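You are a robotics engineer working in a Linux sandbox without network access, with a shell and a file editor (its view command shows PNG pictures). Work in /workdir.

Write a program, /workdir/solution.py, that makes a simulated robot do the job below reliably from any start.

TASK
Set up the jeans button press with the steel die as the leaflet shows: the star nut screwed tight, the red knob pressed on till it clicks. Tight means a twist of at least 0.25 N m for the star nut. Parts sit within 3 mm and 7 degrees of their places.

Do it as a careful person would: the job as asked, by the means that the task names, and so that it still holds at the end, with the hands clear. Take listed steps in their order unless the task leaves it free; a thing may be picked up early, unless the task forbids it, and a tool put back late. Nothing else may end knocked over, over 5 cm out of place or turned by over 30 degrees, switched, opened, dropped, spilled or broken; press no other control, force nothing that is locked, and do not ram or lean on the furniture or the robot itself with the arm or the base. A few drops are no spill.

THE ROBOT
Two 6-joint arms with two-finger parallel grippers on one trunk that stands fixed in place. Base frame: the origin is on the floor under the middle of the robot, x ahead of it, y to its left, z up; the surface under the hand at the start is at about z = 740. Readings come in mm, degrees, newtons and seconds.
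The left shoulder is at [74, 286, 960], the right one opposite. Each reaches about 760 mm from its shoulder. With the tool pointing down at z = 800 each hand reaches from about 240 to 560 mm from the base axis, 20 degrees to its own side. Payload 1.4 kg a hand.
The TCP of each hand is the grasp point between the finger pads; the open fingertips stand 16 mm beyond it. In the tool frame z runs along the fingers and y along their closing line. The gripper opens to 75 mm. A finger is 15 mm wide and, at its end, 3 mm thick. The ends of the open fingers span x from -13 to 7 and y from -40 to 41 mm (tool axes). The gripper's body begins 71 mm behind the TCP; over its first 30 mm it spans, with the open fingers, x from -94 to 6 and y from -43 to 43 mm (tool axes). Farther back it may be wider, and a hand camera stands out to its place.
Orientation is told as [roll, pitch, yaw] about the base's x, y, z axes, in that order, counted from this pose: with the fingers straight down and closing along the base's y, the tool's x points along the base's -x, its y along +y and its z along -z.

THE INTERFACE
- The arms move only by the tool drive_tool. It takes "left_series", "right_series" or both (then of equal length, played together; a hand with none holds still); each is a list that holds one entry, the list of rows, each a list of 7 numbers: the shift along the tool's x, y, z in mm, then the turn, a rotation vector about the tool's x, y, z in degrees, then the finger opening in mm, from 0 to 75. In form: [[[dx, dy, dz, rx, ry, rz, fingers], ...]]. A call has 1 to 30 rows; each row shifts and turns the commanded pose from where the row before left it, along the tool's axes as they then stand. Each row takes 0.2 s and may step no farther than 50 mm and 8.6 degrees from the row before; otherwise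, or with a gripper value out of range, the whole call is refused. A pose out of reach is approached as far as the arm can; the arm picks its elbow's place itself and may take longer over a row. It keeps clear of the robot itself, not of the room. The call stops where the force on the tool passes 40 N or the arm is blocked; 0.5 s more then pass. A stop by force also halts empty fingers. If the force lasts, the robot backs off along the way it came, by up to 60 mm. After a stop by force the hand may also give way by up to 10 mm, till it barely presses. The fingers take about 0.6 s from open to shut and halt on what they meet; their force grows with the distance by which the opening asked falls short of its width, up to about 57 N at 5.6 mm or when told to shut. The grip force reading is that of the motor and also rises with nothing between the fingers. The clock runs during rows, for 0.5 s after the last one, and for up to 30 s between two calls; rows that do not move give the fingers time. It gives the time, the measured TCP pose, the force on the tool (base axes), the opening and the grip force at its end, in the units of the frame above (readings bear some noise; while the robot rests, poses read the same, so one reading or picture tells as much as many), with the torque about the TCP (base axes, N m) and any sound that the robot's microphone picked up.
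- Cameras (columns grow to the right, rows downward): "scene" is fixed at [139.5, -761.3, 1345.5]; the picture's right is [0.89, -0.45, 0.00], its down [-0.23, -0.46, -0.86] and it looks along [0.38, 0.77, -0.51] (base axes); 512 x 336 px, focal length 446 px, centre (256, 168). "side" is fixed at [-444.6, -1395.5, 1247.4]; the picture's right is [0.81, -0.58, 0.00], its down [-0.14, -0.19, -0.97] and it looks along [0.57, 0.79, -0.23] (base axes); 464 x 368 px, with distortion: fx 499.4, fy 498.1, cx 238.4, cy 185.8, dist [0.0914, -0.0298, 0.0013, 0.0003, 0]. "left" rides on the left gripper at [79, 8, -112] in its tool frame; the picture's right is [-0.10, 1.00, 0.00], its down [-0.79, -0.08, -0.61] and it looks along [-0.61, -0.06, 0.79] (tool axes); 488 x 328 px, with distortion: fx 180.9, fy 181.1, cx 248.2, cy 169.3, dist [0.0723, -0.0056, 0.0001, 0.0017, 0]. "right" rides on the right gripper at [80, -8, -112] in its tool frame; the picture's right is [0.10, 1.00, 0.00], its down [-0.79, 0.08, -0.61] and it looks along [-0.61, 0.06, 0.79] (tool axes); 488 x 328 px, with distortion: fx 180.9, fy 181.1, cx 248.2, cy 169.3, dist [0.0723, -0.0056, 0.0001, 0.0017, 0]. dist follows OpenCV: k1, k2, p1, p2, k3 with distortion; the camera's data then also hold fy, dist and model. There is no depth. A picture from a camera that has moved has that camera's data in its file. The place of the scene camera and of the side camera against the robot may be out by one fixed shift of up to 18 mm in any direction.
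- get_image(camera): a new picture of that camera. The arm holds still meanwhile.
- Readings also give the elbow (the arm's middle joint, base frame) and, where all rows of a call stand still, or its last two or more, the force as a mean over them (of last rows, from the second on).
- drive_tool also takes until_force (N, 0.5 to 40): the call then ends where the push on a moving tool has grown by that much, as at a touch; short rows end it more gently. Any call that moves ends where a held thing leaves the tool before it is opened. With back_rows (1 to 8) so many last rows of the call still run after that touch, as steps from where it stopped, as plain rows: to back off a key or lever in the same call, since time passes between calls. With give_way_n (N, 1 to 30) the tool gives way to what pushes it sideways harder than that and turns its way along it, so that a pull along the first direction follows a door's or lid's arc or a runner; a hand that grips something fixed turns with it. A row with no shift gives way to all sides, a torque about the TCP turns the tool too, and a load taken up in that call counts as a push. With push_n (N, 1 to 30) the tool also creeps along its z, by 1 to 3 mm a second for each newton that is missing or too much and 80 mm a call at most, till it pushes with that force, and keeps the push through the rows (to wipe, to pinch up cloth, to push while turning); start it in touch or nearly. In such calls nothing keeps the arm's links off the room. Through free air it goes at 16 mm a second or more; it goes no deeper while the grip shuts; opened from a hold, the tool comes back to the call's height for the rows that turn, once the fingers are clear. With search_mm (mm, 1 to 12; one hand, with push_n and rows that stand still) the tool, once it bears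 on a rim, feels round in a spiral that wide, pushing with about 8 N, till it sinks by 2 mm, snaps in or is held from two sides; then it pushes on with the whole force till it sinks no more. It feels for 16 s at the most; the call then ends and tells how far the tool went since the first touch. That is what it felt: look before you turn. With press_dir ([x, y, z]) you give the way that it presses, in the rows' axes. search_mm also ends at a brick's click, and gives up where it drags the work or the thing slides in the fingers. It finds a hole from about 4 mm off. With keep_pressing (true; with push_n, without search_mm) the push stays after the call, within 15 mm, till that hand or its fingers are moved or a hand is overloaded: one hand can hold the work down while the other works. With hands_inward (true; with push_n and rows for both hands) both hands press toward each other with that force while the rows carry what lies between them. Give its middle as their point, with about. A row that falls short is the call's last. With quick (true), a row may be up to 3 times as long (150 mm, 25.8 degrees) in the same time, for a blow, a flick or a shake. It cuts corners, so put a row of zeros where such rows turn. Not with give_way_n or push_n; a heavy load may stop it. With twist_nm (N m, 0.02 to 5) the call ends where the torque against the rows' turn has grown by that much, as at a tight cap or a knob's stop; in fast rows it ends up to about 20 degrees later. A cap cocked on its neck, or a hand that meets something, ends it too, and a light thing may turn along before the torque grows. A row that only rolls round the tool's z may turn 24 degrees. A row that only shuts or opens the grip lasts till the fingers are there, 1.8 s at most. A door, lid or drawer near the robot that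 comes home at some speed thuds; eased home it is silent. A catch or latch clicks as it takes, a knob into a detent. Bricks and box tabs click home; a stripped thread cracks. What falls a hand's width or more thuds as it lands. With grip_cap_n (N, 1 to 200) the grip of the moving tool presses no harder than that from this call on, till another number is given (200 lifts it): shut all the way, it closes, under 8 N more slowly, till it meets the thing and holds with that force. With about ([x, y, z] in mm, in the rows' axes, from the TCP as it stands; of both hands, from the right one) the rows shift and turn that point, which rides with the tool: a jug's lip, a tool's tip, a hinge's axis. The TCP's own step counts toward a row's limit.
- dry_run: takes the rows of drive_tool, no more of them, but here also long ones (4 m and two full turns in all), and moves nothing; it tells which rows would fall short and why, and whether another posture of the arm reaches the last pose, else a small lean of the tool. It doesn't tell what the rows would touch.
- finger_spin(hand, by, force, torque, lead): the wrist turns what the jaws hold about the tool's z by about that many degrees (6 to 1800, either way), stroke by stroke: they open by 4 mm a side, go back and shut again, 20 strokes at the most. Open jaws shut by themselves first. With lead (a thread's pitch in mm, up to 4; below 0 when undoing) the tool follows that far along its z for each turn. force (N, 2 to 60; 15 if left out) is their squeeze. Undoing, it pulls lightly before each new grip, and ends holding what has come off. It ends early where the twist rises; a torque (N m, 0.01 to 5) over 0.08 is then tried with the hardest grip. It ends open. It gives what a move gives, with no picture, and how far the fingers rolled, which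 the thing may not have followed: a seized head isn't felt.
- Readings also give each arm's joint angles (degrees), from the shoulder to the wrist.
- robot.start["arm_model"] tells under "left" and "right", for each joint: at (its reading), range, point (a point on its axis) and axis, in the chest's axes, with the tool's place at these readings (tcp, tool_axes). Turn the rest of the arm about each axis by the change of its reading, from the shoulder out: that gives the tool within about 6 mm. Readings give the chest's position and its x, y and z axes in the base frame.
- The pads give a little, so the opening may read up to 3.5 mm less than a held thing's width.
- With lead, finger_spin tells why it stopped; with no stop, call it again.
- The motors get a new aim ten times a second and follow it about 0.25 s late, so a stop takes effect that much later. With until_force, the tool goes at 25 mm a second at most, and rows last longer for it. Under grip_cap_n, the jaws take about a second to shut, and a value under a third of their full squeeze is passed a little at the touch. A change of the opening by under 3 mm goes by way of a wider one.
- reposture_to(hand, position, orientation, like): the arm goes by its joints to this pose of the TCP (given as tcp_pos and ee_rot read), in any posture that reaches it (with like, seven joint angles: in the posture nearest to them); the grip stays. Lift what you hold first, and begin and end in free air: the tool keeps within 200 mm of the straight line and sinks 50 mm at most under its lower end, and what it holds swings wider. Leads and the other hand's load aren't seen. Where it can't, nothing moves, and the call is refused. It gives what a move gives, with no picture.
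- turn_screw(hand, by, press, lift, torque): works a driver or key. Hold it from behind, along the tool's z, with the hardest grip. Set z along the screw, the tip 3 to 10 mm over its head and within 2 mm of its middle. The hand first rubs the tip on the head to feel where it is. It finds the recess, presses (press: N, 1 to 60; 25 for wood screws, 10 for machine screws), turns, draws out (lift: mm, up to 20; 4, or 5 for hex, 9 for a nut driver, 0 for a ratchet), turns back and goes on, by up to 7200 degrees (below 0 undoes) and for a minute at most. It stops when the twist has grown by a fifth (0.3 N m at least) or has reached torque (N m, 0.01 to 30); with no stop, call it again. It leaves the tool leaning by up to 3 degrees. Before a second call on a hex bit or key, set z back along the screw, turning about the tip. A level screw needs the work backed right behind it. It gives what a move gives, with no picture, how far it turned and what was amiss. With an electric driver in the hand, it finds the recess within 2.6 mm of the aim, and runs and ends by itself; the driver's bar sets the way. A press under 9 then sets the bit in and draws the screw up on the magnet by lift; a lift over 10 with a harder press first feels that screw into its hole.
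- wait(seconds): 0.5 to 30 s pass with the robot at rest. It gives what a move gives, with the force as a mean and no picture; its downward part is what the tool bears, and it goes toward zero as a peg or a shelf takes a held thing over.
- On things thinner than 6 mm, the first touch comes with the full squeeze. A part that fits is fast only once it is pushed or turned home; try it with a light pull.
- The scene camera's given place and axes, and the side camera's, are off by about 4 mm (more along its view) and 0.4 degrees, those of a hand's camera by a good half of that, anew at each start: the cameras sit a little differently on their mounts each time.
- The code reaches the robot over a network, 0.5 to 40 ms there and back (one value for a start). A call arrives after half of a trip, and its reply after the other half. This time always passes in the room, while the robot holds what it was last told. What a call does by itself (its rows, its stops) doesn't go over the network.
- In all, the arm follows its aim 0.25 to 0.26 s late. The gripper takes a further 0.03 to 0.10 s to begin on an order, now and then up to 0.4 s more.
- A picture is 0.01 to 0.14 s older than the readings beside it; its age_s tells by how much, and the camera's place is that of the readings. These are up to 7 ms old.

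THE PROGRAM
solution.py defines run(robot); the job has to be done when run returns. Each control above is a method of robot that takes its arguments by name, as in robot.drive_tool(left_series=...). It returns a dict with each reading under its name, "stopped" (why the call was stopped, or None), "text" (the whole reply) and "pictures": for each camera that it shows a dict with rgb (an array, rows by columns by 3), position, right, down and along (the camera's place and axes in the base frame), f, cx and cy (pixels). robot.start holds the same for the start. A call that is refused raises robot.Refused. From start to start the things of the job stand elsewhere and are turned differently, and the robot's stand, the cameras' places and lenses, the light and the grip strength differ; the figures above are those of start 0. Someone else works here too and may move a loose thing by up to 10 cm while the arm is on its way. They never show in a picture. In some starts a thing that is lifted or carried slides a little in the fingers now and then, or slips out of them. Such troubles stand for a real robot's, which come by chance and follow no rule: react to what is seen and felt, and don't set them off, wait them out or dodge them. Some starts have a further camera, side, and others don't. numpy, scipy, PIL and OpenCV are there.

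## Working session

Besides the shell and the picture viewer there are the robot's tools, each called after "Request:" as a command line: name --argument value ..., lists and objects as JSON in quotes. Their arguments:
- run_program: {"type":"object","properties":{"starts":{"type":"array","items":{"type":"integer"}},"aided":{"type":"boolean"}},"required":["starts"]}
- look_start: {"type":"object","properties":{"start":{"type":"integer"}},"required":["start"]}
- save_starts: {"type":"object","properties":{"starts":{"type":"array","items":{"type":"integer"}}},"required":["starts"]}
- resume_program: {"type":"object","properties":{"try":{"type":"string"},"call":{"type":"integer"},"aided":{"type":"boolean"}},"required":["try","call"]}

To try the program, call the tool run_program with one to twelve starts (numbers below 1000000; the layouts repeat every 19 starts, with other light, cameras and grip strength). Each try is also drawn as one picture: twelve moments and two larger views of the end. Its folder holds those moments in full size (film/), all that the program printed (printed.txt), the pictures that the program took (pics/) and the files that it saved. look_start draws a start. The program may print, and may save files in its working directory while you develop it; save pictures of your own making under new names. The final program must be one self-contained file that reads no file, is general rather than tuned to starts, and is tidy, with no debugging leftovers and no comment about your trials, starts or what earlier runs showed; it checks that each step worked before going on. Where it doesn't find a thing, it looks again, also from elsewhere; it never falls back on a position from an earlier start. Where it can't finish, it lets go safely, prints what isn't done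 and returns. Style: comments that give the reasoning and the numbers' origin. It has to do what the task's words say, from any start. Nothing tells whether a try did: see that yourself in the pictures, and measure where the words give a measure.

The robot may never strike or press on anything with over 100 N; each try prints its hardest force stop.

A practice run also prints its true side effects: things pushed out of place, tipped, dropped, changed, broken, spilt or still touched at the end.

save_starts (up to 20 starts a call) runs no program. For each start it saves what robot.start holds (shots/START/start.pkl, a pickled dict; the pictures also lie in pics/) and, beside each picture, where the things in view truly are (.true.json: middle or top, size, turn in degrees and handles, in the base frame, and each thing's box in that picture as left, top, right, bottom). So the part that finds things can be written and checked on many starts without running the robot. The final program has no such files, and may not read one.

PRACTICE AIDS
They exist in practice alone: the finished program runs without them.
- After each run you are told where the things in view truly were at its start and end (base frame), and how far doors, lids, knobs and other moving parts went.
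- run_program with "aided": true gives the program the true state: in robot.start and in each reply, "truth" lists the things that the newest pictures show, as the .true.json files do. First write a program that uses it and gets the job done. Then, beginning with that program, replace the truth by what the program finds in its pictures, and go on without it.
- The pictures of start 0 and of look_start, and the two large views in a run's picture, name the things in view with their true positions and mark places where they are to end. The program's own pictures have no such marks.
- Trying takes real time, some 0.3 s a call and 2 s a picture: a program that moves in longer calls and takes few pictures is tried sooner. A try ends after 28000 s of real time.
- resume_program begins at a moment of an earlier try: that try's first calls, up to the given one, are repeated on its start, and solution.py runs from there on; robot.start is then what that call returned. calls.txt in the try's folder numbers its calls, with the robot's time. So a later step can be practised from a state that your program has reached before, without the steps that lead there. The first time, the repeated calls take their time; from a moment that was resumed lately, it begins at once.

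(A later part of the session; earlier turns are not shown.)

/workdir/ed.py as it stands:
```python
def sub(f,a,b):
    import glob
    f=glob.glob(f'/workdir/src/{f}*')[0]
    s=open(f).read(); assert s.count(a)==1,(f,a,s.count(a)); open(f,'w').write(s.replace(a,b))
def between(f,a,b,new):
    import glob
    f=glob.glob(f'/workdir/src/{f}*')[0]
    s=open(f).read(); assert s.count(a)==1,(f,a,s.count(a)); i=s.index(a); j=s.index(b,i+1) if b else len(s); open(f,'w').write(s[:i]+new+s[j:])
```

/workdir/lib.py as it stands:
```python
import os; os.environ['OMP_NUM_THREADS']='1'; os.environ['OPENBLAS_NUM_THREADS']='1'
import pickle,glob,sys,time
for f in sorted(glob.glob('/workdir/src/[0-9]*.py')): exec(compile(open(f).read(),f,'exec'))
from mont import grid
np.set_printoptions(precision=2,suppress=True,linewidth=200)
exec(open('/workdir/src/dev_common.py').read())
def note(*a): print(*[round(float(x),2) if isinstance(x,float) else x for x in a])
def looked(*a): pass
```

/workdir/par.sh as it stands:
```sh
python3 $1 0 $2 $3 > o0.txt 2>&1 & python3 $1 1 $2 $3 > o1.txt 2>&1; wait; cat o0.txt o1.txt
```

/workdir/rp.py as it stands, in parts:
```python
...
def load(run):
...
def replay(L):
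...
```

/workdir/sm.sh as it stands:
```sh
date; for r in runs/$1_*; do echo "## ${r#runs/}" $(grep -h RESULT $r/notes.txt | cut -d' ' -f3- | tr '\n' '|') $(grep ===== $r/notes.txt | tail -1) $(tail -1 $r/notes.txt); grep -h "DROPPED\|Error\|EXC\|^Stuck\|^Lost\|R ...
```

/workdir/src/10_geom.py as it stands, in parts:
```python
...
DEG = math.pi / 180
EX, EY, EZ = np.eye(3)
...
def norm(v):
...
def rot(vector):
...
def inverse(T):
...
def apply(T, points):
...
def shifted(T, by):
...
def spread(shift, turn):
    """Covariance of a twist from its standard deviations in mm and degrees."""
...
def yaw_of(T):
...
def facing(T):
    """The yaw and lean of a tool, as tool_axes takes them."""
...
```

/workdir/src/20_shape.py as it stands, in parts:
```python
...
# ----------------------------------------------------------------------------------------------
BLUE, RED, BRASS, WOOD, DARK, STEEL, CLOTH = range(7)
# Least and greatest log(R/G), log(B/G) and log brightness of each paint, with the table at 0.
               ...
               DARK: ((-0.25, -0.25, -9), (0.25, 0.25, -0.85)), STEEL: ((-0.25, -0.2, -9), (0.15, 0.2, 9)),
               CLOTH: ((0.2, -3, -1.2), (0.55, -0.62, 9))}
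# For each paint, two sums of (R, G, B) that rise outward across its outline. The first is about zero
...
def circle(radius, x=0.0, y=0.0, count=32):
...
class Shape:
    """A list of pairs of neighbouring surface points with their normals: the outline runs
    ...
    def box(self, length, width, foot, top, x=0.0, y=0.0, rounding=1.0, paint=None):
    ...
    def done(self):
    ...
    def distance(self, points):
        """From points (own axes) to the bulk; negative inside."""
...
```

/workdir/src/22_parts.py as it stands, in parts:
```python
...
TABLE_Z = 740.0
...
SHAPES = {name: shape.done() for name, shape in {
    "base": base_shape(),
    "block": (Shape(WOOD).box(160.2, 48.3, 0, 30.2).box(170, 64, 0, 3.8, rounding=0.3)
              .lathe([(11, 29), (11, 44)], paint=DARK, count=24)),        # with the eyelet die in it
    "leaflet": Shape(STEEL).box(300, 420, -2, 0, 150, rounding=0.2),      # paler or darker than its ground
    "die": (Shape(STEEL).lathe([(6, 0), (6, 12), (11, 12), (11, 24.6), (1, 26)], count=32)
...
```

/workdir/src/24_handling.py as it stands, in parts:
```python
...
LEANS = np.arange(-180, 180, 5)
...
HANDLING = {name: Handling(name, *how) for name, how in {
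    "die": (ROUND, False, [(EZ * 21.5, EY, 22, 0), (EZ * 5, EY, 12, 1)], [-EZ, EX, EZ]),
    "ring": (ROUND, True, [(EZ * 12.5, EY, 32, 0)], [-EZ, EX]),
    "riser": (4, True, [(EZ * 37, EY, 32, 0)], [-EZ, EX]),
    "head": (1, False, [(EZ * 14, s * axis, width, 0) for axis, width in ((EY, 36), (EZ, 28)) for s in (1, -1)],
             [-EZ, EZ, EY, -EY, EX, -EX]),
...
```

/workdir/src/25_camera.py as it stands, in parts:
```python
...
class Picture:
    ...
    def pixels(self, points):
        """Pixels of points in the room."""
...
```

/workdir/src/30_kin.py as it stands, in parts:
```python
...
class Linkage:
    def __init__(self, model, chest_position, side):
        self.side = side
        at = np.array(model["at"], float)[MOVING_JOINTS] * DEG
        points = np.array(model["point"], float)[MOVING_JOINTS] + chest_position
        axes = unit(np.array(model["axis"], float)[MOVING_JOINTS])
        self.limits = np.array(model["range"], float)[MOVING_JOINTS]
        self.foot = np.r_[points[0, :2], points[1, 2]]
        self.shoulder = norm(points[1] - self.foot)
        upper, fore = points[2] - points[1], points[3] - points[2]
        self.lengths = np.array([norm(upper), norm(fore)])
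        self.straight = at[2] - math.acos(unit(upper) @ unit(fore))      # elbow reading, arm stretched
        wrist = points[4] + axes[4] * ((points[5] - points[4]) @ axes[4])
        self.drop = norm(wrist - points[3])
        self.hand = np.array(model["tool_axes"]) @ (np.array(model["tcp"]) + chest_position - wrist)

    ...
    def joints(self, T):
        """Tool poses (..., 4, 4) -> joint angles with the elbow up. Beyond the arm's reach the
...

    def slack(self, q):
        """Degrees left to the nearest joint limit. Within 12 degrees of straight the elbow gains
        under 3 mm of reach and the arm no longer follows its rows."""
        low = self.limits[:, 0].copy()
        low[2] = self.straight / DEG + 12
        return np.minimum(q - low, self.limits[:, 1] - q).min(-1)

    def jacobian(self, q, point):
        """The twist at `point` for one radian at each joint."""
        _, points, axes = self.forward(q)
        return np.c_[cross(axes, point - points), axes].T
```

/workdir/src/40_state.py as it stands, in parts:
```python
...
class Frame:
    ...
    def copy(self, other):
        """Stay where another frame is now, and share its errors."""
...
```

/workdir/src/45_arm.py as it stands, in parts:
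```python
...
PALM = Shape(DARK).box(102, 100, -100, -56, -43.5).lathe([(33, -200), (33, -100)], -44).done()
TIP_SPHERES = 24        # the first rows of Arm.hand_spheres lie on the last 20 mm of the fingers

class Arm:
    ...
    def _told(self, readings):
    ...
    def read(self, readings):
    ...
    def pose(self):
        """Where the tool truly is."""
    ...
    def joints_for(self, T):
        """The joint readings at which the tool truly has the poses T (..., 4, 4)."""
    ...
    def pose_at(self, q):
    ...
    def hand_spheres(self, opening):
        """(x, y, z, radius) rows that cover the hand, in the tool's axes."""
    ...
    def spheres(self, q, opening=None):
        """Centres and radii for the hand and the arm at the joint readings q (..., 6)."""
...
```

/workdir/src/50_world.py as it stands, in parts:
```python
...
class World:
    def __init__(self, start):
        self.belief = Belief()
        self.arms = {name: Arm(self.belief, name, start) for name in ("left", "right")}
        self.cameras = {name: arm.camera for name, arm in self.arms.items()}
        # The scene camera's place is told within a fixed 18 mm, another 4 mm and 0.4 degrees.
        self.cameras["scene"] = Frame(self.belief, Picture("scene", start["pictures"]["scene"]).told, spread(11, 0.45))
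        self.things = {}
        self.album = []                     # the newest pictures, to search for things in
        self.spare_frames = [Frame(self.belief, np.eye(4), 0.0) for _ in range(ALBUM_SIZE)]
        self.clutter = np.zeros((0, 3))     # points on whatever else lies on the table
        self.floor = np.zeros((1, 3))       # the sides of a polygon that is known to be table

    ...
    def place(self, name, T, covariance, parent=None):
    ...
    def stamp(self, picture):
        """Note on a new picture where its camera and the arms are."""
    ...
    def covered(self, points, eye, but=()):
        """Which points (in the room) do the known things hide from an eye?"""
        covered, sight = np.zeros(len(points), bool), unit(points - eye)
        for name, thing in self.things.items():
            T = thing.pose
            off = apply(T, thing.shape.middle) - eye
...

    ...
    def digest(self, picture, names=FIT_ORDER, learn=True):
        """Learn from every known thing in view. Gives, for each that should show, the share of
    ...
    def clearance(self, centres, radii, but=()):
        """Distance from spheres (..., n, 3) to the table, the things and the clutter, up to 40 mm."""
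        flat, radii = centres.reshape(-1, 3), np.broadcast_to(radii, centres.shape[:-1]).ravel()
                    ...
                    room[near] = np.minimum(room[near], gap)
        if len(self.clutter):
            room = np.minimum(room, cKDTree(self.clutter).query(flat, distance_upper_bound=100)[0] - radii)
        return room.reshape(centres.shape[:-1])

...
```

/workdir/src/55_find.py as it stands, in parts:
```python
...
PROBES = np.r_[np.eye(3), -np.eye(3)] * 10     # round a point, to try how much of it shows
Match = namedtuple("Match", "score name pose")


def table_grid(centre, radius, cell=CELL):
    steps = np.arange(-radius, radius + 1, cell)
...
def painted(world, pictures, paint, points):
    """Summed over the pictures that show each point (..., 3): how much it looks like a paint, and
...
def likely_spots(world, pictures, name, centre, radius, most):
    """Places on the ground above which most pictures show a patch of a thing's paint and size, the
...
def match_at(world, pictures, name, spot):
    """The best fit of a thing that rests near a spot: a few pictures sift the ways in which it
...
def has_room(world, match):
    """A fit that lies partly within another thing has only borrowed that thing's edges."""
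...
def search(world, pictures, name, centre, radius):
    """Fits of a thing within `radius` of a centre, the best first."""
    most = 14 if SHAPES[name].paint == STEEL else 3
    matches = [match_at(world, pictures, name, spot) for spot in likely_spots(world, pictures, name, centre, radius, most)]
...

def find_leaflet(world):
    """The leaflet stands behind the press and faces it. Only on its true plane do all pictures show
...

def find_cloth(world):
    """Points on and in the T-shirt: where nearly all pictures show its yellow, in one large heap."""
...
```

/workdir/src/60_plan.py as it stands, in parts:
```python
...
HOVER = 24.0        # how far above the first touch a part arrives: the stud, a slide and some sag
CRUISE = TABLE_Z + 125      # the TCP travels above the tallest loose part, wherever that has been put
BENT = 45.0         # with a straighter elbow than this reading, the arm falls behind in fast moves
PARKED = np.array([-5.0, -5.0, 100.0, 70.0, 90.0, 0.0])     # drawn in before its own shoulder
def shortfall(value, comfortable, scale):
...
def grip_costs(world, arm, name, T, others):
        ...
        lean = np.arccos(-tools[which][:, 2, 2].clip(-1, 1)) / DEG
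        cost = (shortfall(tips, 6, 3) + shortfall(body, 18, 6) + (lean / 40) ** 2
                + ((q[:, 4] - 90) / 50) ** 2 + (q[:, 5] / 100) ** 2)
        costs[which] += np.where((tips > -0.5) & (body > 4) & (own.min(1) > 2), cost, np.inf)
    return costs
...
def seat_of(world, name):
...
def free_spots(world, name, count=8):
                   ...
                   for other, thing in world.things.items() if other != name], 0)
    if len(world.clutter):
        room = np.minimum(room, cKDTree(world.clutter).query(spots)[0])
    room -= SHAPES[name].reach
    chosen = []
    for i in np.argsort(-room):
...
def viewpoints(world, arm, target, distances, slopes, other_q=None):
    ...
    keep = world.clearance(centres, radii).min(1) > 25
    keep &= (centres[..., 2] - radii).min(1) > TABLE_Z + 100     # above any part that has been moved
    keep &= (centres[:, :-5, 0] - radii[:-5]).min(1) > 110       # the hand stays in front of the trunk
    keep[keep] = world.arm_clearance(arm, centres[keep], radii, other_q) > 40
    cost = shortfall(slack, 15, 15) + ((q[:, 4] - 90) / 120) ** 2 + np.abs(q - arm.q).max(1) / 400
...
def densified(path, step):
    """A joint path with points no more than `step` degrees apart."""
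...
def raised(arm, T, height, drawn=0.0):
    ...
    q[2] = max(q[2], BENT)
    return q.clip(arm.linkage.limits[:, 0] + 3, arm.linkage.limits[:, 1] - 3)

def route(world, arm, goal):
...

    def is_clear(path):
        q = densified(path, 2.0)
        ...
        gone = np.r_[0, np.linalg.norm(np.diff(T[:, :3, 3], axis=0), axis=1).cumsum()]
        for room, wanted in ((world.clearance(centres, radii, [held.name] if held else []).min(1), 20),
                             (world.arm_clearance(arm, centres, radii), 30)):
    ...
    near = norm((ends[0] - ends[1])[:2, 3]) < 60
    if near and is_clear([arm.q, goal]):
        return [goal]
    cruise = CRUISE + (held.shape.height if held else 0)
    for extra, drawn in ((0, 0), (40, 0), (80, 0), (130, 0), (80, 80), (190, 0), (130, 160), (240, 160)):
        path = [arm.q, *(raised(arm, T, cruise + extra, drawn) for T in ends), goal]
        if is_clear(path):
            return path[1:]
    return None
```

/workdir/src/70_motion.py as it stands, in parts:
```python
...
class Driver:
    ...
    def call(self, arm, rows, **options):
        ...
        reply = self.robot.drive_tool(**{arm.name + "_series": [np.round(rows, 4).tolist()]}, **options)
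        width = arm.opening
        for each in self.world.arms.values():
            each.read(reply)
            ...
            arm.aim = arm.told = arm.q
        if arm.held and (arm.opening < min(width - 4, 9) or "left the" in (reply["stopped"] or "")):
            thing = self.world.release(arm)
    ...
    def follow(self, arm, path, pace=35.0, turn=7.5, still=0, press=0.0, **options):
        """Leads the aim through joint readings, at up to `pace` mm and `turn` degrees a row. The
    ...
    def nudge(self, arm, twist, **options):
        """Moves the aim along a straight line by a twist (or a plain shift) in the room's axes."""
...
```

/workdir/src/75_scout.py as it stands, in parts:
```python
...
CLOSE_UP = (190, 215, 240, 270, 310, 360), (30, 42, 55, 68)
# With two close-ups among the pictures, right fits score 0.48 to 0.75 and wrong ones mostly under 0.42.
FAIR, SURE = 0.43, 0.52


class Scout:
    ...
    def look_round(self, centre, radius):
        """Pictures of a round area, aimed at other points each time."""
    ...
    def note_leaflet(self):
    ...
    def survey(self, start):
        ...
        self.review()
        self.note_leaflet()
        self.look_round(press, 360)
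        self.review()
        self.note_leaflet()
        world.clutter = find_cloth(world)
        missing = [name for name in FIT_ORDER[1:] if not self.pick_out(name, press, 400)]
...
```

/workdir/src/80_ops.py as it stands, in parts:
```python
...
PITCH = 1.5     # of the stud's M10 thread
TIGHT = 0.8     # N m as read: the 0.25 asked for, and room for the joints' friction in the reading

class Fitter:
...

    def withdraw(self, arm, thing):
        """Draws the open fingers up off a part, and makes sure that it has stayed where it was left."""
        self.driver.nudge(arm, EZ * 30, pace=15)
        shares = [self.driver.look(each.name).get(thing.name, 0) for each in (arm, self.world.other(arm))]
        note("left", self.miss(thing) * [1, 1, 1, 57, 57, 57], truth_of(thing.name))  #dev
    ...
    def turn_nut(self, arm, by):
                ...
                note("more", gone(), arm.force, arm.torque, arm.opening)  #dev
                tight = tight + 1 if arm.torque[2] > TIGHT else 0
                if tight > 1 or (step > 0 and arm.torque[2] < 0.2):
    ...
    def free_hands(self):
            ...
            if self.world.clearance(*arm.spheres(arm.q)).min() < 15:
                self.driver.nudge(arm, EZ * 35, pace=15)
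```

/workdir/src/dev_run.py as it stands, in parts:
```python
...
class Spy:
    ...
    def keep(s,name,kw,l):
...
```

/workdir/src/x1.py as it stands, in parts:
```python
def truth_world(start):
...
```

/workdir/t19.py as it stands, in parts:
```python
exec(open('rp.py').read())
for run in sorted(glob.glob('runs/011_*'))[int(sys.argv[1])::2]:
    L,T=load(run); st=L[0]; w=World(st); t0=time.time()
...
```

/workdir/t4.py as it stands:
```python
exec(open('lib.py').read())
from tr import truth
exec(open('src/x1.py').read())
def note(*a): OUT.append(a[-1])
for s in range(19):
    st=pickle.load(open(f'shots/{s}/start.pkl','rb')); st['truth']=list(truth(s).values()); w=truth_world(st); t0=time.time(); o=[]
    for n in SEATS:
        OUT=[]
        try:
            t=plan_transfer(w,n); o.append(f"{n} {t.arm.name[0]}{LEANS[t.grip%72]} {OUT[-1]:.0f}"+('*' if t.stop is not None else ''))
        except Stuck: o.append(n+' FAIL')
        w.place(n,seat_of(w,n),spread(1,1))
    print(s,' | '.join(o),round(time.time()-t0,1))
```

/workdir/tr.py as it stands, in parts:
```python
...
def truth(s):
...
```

```bash
cd /workdir; cat > t20.py <<'E'
exec(open('rp.py').read())
L,T=load('runs/014_start3'); w=World(L[0]); a=w.arms['left']; P=a._told(L[0])
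for i,l in enumerate(L):
    if l['call']=='drive_tool' and 'left_series' in l['kw']:
        for r in l['kw']['left_series'][0]:
            P=P@pose(r[:3],rot(np.array(r[3:6])*DEG))
            if i in (28,54):
                q=a.linkage.joints(P); c,rad=a.spheres(q); print(i,q.round(0),P[:3,3].round(0),'cam',apply(P,[86,8,-121]).round(0),'low',(c[:,2]-rad).min().round(0))
print(L[54]['text'])
E
python3 t20.py; python3 - <<'E'
import cv2,numpy as np,glob
a=cv2.imread('/workdir/runs/014_start3/film/11_200s.png'); b=cv2.imread('/workdir/runs/014_start3/ov/055_left.jpg'); c=cv2.imread('/workdir/start0/pics/000_side.png')
h=480; cv2.imwrite('/workdir/v/a.png',np.hstack([cv2.resize(x,None,fx=h/x.shape[0],fy=h/x.shape[0]) for x in (a,b,c)]))
E
```

```text
28 [  -9.   34.   92.   67.   48. -103.] [428. 280. 858.] cam [439. 426. 885.] low 839.0
28 [ -6.  35.  91.  63.  53. -94.] [437. 276. 848.] cam [441. 419. 890.] low 827.0
28 [ -3.  36.  90.  59.  58. -84.] [447. 272. 841.] cam [443. 409. 897.] low 819.0
28 [ -1.  37.  89.  55.  63. -75.] [459. 265. 836.] cam [444. 396. 904.] low 813.0
28 [  2.  38.  88.  51.  68. -66.] [471. 256. 832.] cam [443. 379. 911.] low 811.0
28 [  5.  38.  87.  47.  72. -57.] [484. 246. 830.] cam [442. 359. 916.] low 810.0
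28 [  8.  39.  86.  43.  77. -48.] [497. 233. 829.] cam [440. 336. 919.] low 811.0
28 [ 11.  40.  85.  40.  82. -39.] [509. 218. 829.] cam [437. 311. 920.] low 809.0
28 [ 13.  41.  84.  36.  86. -31.] [521. 202. 831.] cam [434. 284. 919.] low 808.0
28 [ 16.  41.  83.  33.  90. -23.] [532. 185. 833.] cam [431. 256. 915.] low 808.0
28 [ 18.  42.  82.  30.  94. -16.] [543. 166. 836.] cam [430. 227. 911.] low 810.0
28 [21. 43. 81. 27. 98. -8.] [552. 147. 839.] cam [429. 196. 905.] low 813.0
28 [ 23.  43.  80.  24. 102.  -1.] [561. 127. 844.] cam [429. 166. 899.] low 818.0
28 [ 25.  44.  79.  21. 106.   6.] [569. 107. 849.] cam [430. 135. 893.] low 824.0
28 [ 27.  44.  79.  18. 109.  13.] [576.  87. 855.] cam [432. 104. 888.] low 832.0
28 [ 29.  45.  78.  15. 113.  19.] [581.  66. 862.] cam [434.  73. 884.] low 841.0
28 [ 30.  46.  77.  14. 114.  21.] [585.  59. 857.] cam [438.  63. 875.] low 836.0
54 [-14.   1. 129.  51.  90. -28.] [256. 370. 873.] cam [177. 398. 995.] low 857.0
54 [-15.   1. 129.  51.  87. -35.] [259. 371. 871.] cam [183. 414. 991.] low 854.0
54 [-16.   2. 129.  51.  84. -43.] [263. 371. 870.] cam [190. 430. 985.] low 850.0
54 [-17.   2. 128.  51.  81. -51.] [268. 372. 868.] cam [200. 444. 978.] low 847.0
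54 [-18.   3. 128.  52.  78. -58.] [273. 372. 866.] cam [210. 457. 970.] low 844.0
54 [-19.   3. 127.  52.  75. -66.] [280. 372. 864.] cam [222. 468. 962.] low 842.0
54 [-20.   4. 127.  52.  72. -74.] [286. 371. 863.] cam [236. 478. 953.] low 841.0
54 [-21.   5. 127.  52.  69. -82.] [294. 370. 862.] cam [250. 486. 945.] low 841.0
54 [-22.   5. 126.  52.  66. -89.] [302. 369. 862.] cam [265. 492. 938.] low 843.0
54 [-23.   5. 126.  52.  65. -93.] [306. 369. 862.] cam [273. 494. 934.] low 844.0
time_s: 195.9
left_tcp_pos: [250.8, 304.3, 892.1]
left_ee_rot: [-27.5, -29.0, -46.9]
left_force: [-1.9, -26.7, 14.5]
left_ft_torque: [3.37, 0.56, 1.29]
left_opening: 75.1
left_grip_force: 0.1
left_joint angles: [-19.8, 3.3, 0.0, 126.6, 68.3, 54.7, -79.8]
left_elbow: [92.9, 311.7, 1225.2]
right_tcp_pos: [326.4, -322.3, 1017.6]
right_ee_rot: [0.2, -14.8, -4.7]
right_force: [1.2, -0.6, 1.0]
right_ft_torque: [0.02, -0.02, -0.03]
right_opening: 74.9
right_grip_force: 0.0
right_joint angles: [-5.0, -4.5, 0.0, 99.6, 70.1, 89.7, -0.2]
right_elbow: [60.7, -299.4, 1222.8]
left joints allow a turn about the tool's z of: [20.0, -220.0]
chest position: [-0.1, -0.9, 959.9]
chest axes: [[1.0, 0.0, 0.0001], [0.0, 1.0, 0.001], [-0.0001, -0.001, 1.0]]
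```

View /workdir/v/a.png

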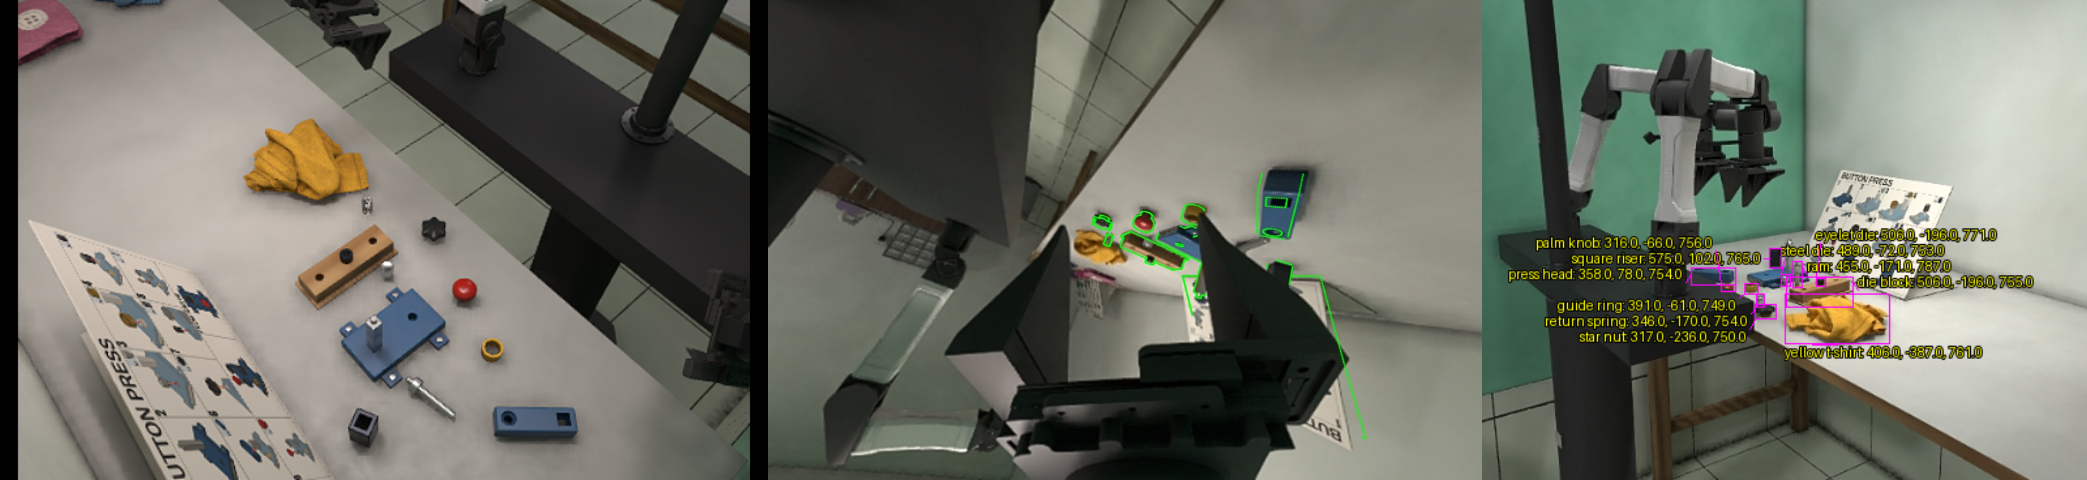

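```bash
cd /workdir; python3 - <<'E'
from ed import *
sub('20','BLUE, RED, BRASS, WOOD, DARK, STEEL, CLOTH = range(7)','BLUE, RED, BRASS, WOOD, DARK, STEEL, CLOTH, GREEN = range(8)')
sub('20','CLOTH: ((0.2, -3, -1.2), (0.55, -0.62, 9))}','CLOTH: ((0.2, -3, -1.2), (0.55, -0.62, 9)), GREEN: ((-1, -0.45, -1.5), (-0.2, -0.03, 9))}')
sub('55','''def find_cloth(''','''def find_wall(world):
    """The green wall beside the table, as the line beyond which the table's plane looks green.
    Gives its normal toward the room and its offset, or None."""
    grid = table_grid(world.things["base"].middle, 700, 10.0).reshape(-1, 3)
    total, count = painted(world, world.album, GREEN, grid)
    # One picture that shows something else at a point proves that it lies in front of the wall.
    votes, best = np.where(count - total > 0.5, -3.0, np.minimum(total, 1)), (300, None)
    for normal in map(towards, np.arange(0, 360, 1.5)):
        order = np.argsort(grid @ normal)
        behind = votes[order].cumsum()
        if behind.max() > best[0]:
            best = behind.max(), np.r_[normal, -grid[order[behind.argmax()]] @ normal]
    return best[1]


def find_cloth(''')
E
cat > t21.py <<'E'
exec(open('rp.py').read()); exec(open('src/x1.py').read())
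from tr import truth
L,T=load('runs/014_start3'); w=World(L[0]); print(apply(w.arms['left']._told(L[54]),[86.5,8,-121]))
for s in range(int(sys.argv[1]),20,2):
    st=pickle.load(open(f'shots/{s}/start.pkl','rb')); st['truth']=list(truth(s).values()); w=truth_world(st); t0=time.time()
    for c in ('scene','left','right'):
        p=w.stamp(Picture(c,st['pictures'][c])); w.digest(p); w.keep(p)
    W=find_wall(w); print(s,W,W is not None and round(W@np.r_[w.things['base'].pose[:3,3],1]),round(time.time()-t0,1))
E
sh par.sh t21.py
```

```text
[210.75 439.25 940.8 ]
0 [  0.28  -0.96   0.   324.57] 475 0.9
2 [  0.1   -0.99   0.   508.18] 526 0.9
4 [  0.69  -0.73   0.   440.2 ] 499 0.6
6 None False 0.9
8 [ -0.    -1.     0.   590.59] 610 0.8
10 None False 0.9
12 [ -0.08  -1.     0.   645.44] 632 0.9
14 None False 0.9
16 None False 0.8
18 None False 0.8
[210.75 439.25 940.8 ]
1 [  0.63  -0.78   0.   514.21] 529 0.6
3 [  0.16  -0.99   0.   376.38] 468 0.9
5 None False 0.8
7 None False 0.9
9 None False 0.8
11 [  0.31  -0.95   0.   307.02] 454 0.8
13 None False 0.8
15 [  0.31  -0.95   0.   351.07] 466 0.8
17 None False 0.8
19 [  0.26  -0.97   0.   323.74] 463 0.8
```

```bash
cd /workdir; python3 - <<'E'
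import cv2,glob
from mont import grid
ims=[]
for s in range(20):
    im=cv2.resize(cv2.imread(sorted(glob.glob(f'shots/{s}/pics/*scene.png'))[0]),None,fx=.6,fy=.6,interpolation=cv2.INTER_AREA); cv2.putText(im,str(s),(5,18),0,.6,(0,255,255),2); ims.append(im)
cv2.imwrite('v/a.png',grid(ims,5))
E
```

```text
(no output)
```

View /workdir/v/a.png

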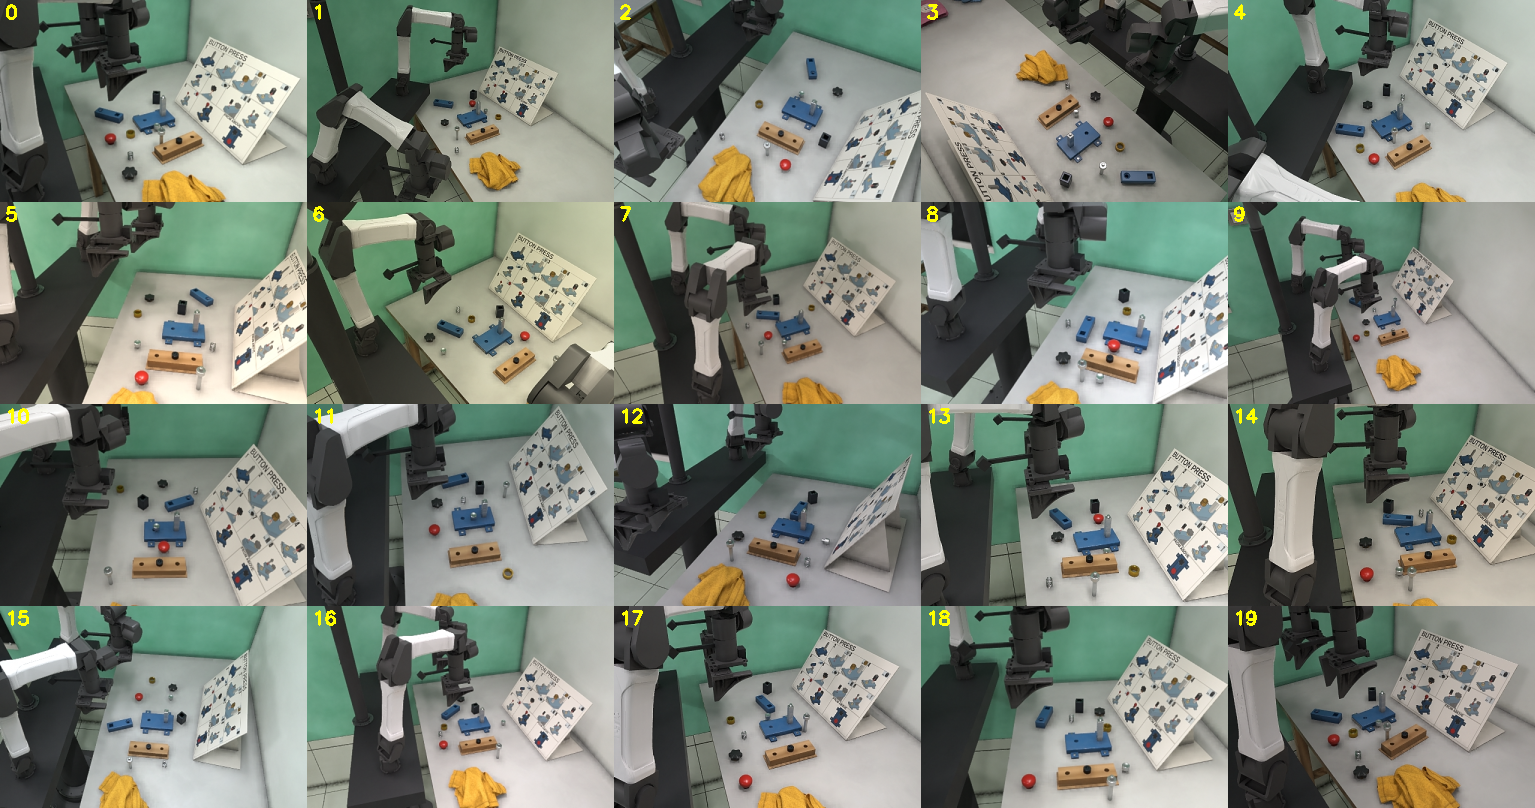

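```bash
cd /workdir; python3 - <<'E'
from ed import *
between('55','def find_wall(','def find_cloth(','''def find_wall(world):
    """The green wall at the end of the table: the line, square to the press, beyond which the table's
    plane looks green. Gives the plane, with its normal toward the room, or None."""
    base, best = world.things["base"].pose, (1.0, None)
    for side in (1, -1):
        away = np.arange(250, 700, 5)
        strip = apply(base, [[[x, side * y, 0] for x in range(-120, 200, 20)] for y in away])
        total, count = (each.sum(1) for each in painted(world, world.album, GREEN, strip))
        beyond = ((total - 0.4 * count) / (count + 5))[::-1].cumsum()[::-1]
        if beyond.max() > best[0]:
            normal = -side * base[:3, 1]
            best = beyond.max(), np.r_[normal, away[beyond.argmax()] - normal @ base[:3, 3]]
    return best[1]


''')
E
cat > t21.py <<'E'
exec(open('rp.py').read()); exec(open('src/x1.py').read())
for run in sorted(glob.glob('runs/011_*')+glob.glob('runs/014_*'))[int(sys.argv[1])::2]:
    L,T=load(run); g=replay(L); w=next(g); L[0]['truth']=list(T.values()); tw=truth_world(L[0]); w.place('base',tw.things['base'].pose,spread([2,2,.05],[.02,.02,1]))
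    for c in ('scene','left','right'):
        p=w.stamp(Picture(c,L[0]['pictures'][c])); w.digest(p); w.keep(p)
    o=[]
    for k in range(10):
        if next(g,None) is None: break
        if k in (3,9): W=find_wall(w); o.append(W is not None and round(W@np.r_[w.things['base'].pose[:3,3],1]))
    print(run[-2:],o,W,end=' | ')
E
sh par.sh t21.py
```

```text
19 [460, 460] [ -0.    -1.     0.   440.47] | 21 [460, 460] [ -0.01  -1.     0.   494.16] | 23 [465, 465] [  0.71  -0.71  -0.   395.35] | 28 [460, 460] [  0.    -1.    -0.   439.74] | 30 [460, 460] [ -0.    -1.     0.   442.54] | 34 [460, 460] [  0.    -1.     0.   489.04] | t2 [460, 460] [ -0.    -1.     0.   490.78] | 20 [455, 460] [  0.7   -0.71   0.   395.1 ] | 22 [460, 460] [ -0.01  -1.    -0.   444.59] | 25 [460, 460] [ -0.  -1.  -0. 591.] | 29 [460, 460] [  0.01  -1.    -0.   537.3 ] | 31 [460, 460] [  0.    -1.    -0.   437.17] | 35 [460, 460] [  0.    -1.     0.   438.85] | t3 [460, 460] [ -0.01  -1.    -0.   444.42] | 
```

```bash
cd /workdir; cat > t22.py <<'E'
exec(open('rp.py').read())
S=Shape(DARK).box(*eval(sys.argv[1])).done(); ims=[]
for s in (3,12,2,9):
    st=pickle.load(open(f'shots/{s}/start.pkl','rb')); w=World(st); p=w.stamp(Picture('scene',st['pictures']['scene'])); im=(255*(p.rgb[:,:,::-1]/255.)**.6).astype(np.uint8).copy()
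    for u in p.pixels(S.points): cv2.circle(im,tuple(np.rint(u).astype(int)),0,(0,255,0),-1)
    ims.append(im)
cv2.imwrite('v/a.png',grid(ims,2)); print(st['arm_model']['left']['point'][:2])
E
python3 t22.py "200,700,800,860,30"
```

```text
[[60.0, 300.0, -40.9], [77.7, 290.7, 0.0]]
```

View /workdir/v/a.png

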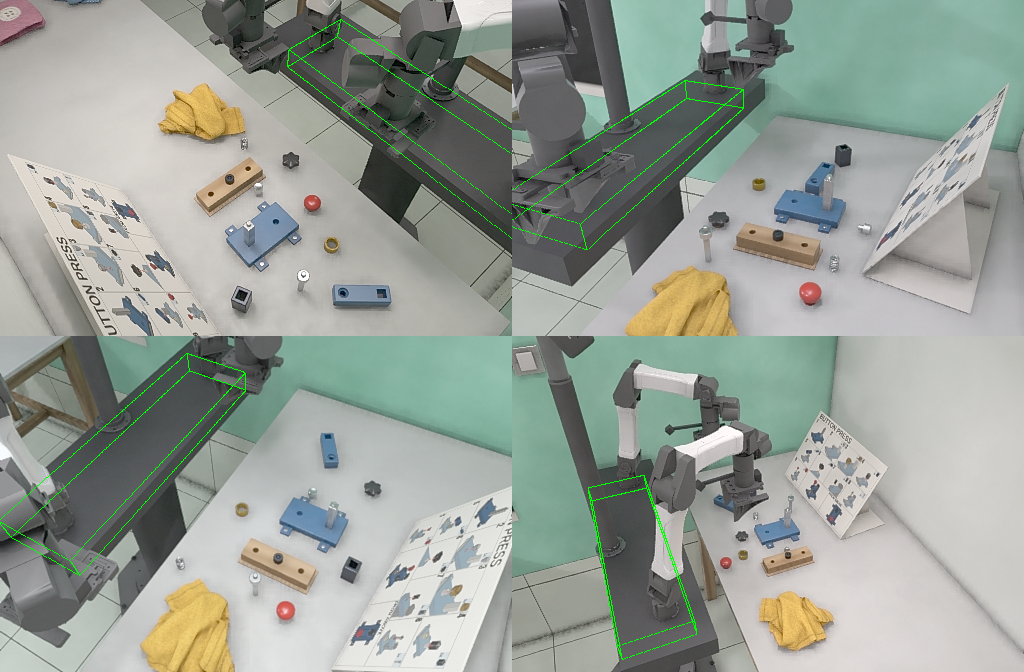

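```bash
cd /workdir; python3 - <<'E'
from ed import *
sub('45','TIP_SPHERES = 24','''SHELF = Shape(DARK).box(260, 830, 790, 865, 25).done()      # the arms stand on it
TIP_SPHERES = 24''')
sub('50','''        self.clutter = np.zeros((0, 3))     # points on whatever else lies on the table
''','''        self.cloth = cKDTree(np.zeros((0, 3)))      # points on and in the T-shirt
        self.planes = np.array([[0, 0, 1, -TABLE_Z]])       # the table and the wall, facing the room
''')
between('50','''        """Distance from spheres (..., n, 3) to the table''','''        for name, thing in self.things.items():
            if name not in but:''','''        """Distance from spheres (..., n, 3) to the room and the things in it, up to 40 mm."""
        flat, radii = centres.reshape(-1, 3), np.broadcast_to(radii, centres.shape[:-1]).ravel()
        fixed = [*(flat @ self.planes[:, :3].T + self.planes[:, 3]).T, SHELF.distance(flat),
                 self.cloth.query(flat, distance_upper_bound=100)[0]]
        room = np.minimum(np.min(fixed, 0) - radii, 40.0)
''')
sub('50','''        if len(self.clutter):
            room = np.minimum(room, cKDTree(self.clutter).query(flat, distance_upper_bound=100)[0] - radii)
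''','')
sub('60','''    if len(world.clutter):
        room = np.minimum(room, cKDTree(world.clutter).query(spots)[0])
    room -= SHAPES[name].reach
''','''    room = np.minimum(room, world.cloth.query(spots)[0]) - SHAPES[name].reach
''')
sub('75','world.clutter = find_cloth(world)','world.cloth = cKDTree(find_cloth(world))')
between('55','def find_wall(','def find_cloth(','''def find_walls(world):
    """The planes of green walls to either side of the press: beyond such a wall's foot, the table's
    plane looks green."""
    base, away, walls = world.things["base"].pose, np.arange(250, 700, 5), []
    for side in (1, -1):
        strip = apply(base, [[[x, side * y, 0] for x in range(-120, 200, 20)] for y in away])
        total, count = (each.sum(1) for each in painted(world, world.album, GREEN, strip))
        beyond = ((total - 0.4 * count) / (count + 5))[::-1].cumsum()[::-1]
        if beyond.max() > 1:
            normal = -side * base[:3, 1]
            walls.append(np.r_[normal, away[beyond.argmax()] - normal @ base[:3, 3]])
    return walls


''')
sub('75','''        self.note_leaflet()
        self.look_round(press, 360)''','''        self.note_leaflet()
        world.planes = np.array([*world.planes, *find_walls(world)])
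        self.look_round(press, 360)''')
between('55','''    most = 14 if''','''def find_leaflet''','''    matches = []
    for spot in likely_spots(world, pictures, name, centre, radius, 14 if SHAPES[name].paint == STEEL else 3):
        match = match_at(world, pictures, name, spot)
        if has_room(world, match):
            matches.append(match)
            if match.score > SURE + 0.03:
                break
    return sorted(matches, key=lambda match: -match.score)


''')
sub('75','''# With two close-ups among the pictures, right fits score 0.48 to 0.75 and wrong ones mostly under 0.42.
FAIR, SURE = 0.43, 0.52
''','')
sub('55','''Match = namedtuple("Match", "score name pose")
''','''Match = namedtuple("Match", "score name pose")
# With two close-ups among the pictures, right fits score 0.48 to 0.75 and wrong ones mostly under 0.42.
FAIR, SURE = 0.43, 0.52
''')
sub('60','''CRUISE = TABLE_Z + 125      # the TCP travels above the tallest loose part, wherever that has been put
''','''CLEAR = TABLE_Z + 108       # above the tallest loose part, the ram, wherever that has been put
CRUISE = CLEAR + 20         # the TCP's least height on its way
''')
sub('60','''min(1) > TABLE_Z + 100     # above any part that has been moved
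    keep &= (centres[:, :-5, 0] - radii[:-5]).min(1) > 110       # the hand stays in front of the trunk
''','''min(1) > CLEAR
    keep &= (centres[:, :-5, 0] - radii[:-5]).min(1) > 110       # the hand stays in front of the trunk
''')
between('60','    def is_clear(path):','''        for room, wanted in''','''    def swept(path):
        q = densified(path, 2.0)
        T = arm.pose_at(q)
        centres, radii = arm.spheres(q)
        centres = np.concatenate([centres, load @ np.swapaxes(T[:, :3, :3], 1, 2) + T[:, None, :3, 3]], 1)
        return centres, np.r_[radii, np.ones(len(load))]

    def lowest(path):
        centres, radii = swept(path)
        return (centres[..., 2] - radii).min()

    def is_clear(path):
        centres, radii = swept(path)
        gone = np.r_[0, np.linalg.norm(np.diff(centres[:, :2].mean(1), axis=0), axis=1).cumsum()]
''')
sub('60','''    if near and is_clear([arm.q, goal]):
''','''    if near and is_clear([arm.q, goal]) and lowest([arm.q, goal]) > min(lowest([arm.q]), lowest([goal]), CLEAR) - 4:
''')
sub('60','''        if is_clear(path):
            return path[1:]''','''        if lowest(path[1:3]) > CLEAR and is_clear(path):
            return path[1:]''')
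sub('60','((0, 0), (40, 0), (80, 0),','((0, 0), (25, 0), (50, 0), (80, 0),')
sub('70','''        width = arm.opening
''','')
sub('70','arm.opening < min(width - 4, 9)','arm.opening < 0.7 * arm.width')
sub('80','''        self.driver.nudge(arm, EZ * 30, pace=15)
        shares''','''        self.back_out(arm)
        shares''')
sub('80','''    def withdraw(self''','''    def back_out(self, arm):
        """Draws the open fingers up; slantwise, in the pads' plane, where the arm cannot go straight up."""
        T = arm.pose_at(arm.aim)
        ways = np.array([rot(T[:3, 1] * slant * DEG) @ EZ * 32 for slant in (0, 20, -20, 40, -40, 60, -60)])
        q = arm.joints_for(shifted(T, ways))
        room = self.world.clearance(*arm.spheres(q)).min(1)
        best = (np.minimum(arm.linkage.slack(q), 2) + np.minimum(room, 4)).argmax()
        path = arm.joints_for(shifted(T, np.outer(np.linspace(0.25, 1, 4), ways[best])))
        self.driver.follow(arm, list(arm.linkage.bounded(path)), pace=15)

    def withdraw(self''')
sub('80','''        """Draws the open fingers up off a part, and makes sure''','''        """Leaves a part, and makes sure''')
sub('80','self.driver.nudge(arm, EZ * 35, pace=15)','self.back_out(arm)')
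sub('80','tight = tight + 1 if arm.torque[2] > TIGHT else 0','tight += arm.torque[2] > TIGHT')
sub('80','TIGHT = 0.8 ','TIGHT = 0.7 ')
between('30','    def slack(self, q):','    def jacobian','''    def slack(self, q):
        """Degrees left to the nearest joint limit."""
        return np.minimum(q - self.limits[:, 0], self.limits[:, 1] - q).min(-1)

    def bounded(self, q, margin=0.0):
        return np.clip(q, self.limits[:, 0] + margin, self.limits[:, 1] - margin)

''')
sub('30','''        wrist = points[4]''','''        # Within 12 degrees of straight the elbow gains under 3 mm of reach and no longer follows its rows.
        self.limits[2, 0] = self.straight / DEG + 12
        wrist = points[4]''')
sub('60','q.clip(arm.linkage.limits[:, 0] + 3, arm.linkage.limits[:, 1] - 3)','arm.linkage.bounded(q, 3)')
E
python3 build.py
cat > t23.py <<'E'
exec(open('lib.py').read())
from tr import truth
exec(open('src/x1.py').read())
s=15; st=pickle.load(open(f'shots/{s}/start.pkl','rb')); st['truth']=list(truth(s).values()); w=truth_world(st)
for n in ('die','ring'): w.place(n,seat_of(w,n),spread(1,1))
n='riser'; how=HANDLING[n]; T=w.things[n].pose; print(apply(inverse(w.things['base'].pose),T[:3,3]),yaw_of(T))
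for arm in w.arms.values():
  for k in range(4):
    o=[]
    for lean in range(10,85,10):
        tool=T@how.symmetries[k]@how.tools[list(LEANS).index(lean)]; q=arm.joints_for(tool); c,r=arm.spheres(q,48); room=w.clearance(c,r,[n]); sl=arm.linkage.slack(q); s2=arm.linkage.slack(arm.joints_for(shifted(tool,EZ*45)))
        if sl>-5: o.append(f"{lean}: sl{sl:.0f}/{s2:.0f} t{room[:24].min():.0f} b{room[24:].min():.0f}#{room.argmin()}")
    print(arm.name,round(facing(tool)[0]),o)
print(len(arm.hand_spheres(48)))
E
python3 t23.py
```

```text
2300 lines
[143.83  21.34   0.  ] -41.181226640192804
left -41 ['30: sl15/7 t16 b-1#59', '40: sl41/38 t17 b4#75', '50: sl57/55 t17 b1#77', '60: sl62/67 t16 b1#73', '70: sl42/49 t15 b-17#103', '80: sl23/29 t12 b-43#103']
left 49 []
left 139 []
left -131 []
right -41 []
right 49 ['40: sl4/-10 t15 b-6#88', '50: sl34/32 t15 b-15#88', '60: sl49/49 t15 b-15#88', '70: sl52/57 t14 b-17#103', '80: sl33/38 t12 b-43#103']
right 139 []
right -131 []
104
```

```bash
cd /workdir; python3 - <<'E'
from ed import *
sub('60','shortfall(body, 18, 6) + (lean','shortfall(body, 18, 6) + shortfall(body, 5, 1) + (lean')
sub('60','(body > 4)','(body > 1)')
sub('24','[(EZ * 37, EY, 32, 0)]','[(EZ * 37, EY, 32, 0), (EZ * 44, EY, 32, 2)]')
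E
python3 t4.py | cut -c1-150; python3 build.py
```

```text
0 die r25 7 | ring r5 1 | riser l35 3 | head l30 2 | nut r35 3 | spring r15 0 | ram r20 1 | knob r20 1 1.5
1 die l0 2 | ring l15 1 | riser l10 1 | head l-5 10* | nut l5 0 | spring l0 0 | ram l10 0 | knob l10 0 1.7
2 die l5 2 | ring l5 1 | riser r40 3 | head l-5 10* | nut l30 2 | spring r20 1 | ram r30 1 | knob r25 1 6.0
3 die r0 2 | ring l15 1 | riser l45 4 | head l5 10* | nut r35 2 | spring r15 0 | ram l25 1 | knob r20 1 2.9
4 die l5 2 | ring l5 0 | riser l0 0 | head l-20 10 | nut l0 0 | spring l0 0 | ram l10 0 | knob l5 0 1.7
5 die r0 2 | ring r5 1 | riser l35 3 | head l15 10* | nut r35 2 | spring r30 1 | ram r20 1 | knob r20 1 4.3
6 die l0 2 | ring l0 1 | riser l30 1 | head l10 6 | nut l20 1 | spring l10 0 | ram r40 2 | knob l40 3 1.2
7 die r0 2 | ring l40 5 | riser l35 3 | head l30 2 | nut r40 3 | spring r15 0 | ram r20 1 | knob r20 1 1.5
8 die r0 2 | ring l15 1 | riser r40 3 | head l30 2 | nut r35 2 | spring r15 0 | ram r20 1 | knob r35 2 1.5
9 die r-170 41* | ring r5 1 | riser l35 3 | head l30 2 | nut r35 2 | spring l20 1 | ram l30 1 | knob r20 1 4.4
10 die l0 2 | ring l0 0 | riser l25 1 | head l15 11* | nut l25 1 | spring l30 1 | ram l20 1 | knob l20 2 6.7
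11 die l-5 5 | ring r5 1 | riser l30 2 | head l20 1 | nut r20 1 | spring r15 0 | ram l30 1 | knob r15 0 1.7
12 die r-65 25* | ring r0 0 | riser l30 2 | head r25 1 | nut r20 1 | spring r10 0 | ram r20 1 | knob r15 0 5.3
13 die r20 6 | ring r15 1 | riser l35 3 | head l30 2 | nut r35 2 | spring r15 0 | ram r20 1 | knob l25 1 1.4
14 die r5 3 | ring r25 3 | riser l20 1 | head l15 0 | nut l20 1 | spring l10 0 | ram r20 1 | knob l15 0 1.7
15 die l15 3 | ring l5 1 | riser l45 9 | head l15 8 | nut l30 2 | spring r20 1 | ram r30 1 | knob l20 1 1.3
16 die r30 5 | ring r0 0 | riser r30 2 | head r15 0 | nut l30 1 | spring r10 0 | ram r20 1 | knob r15 0 1.6
17 die l5 2 | ring l5 1 | riser l30 2 | head l20 1 | nut l30 2 | spring l15 0 | ram r45 4 | knob l20 1 1.6
18 die r25 4 | ring l25 3 | riser l35 2 | head r20 1 | nut l45 3 | spring l20 1 | ram r20 1 | knob r20 1 1.3
2300 lines
```

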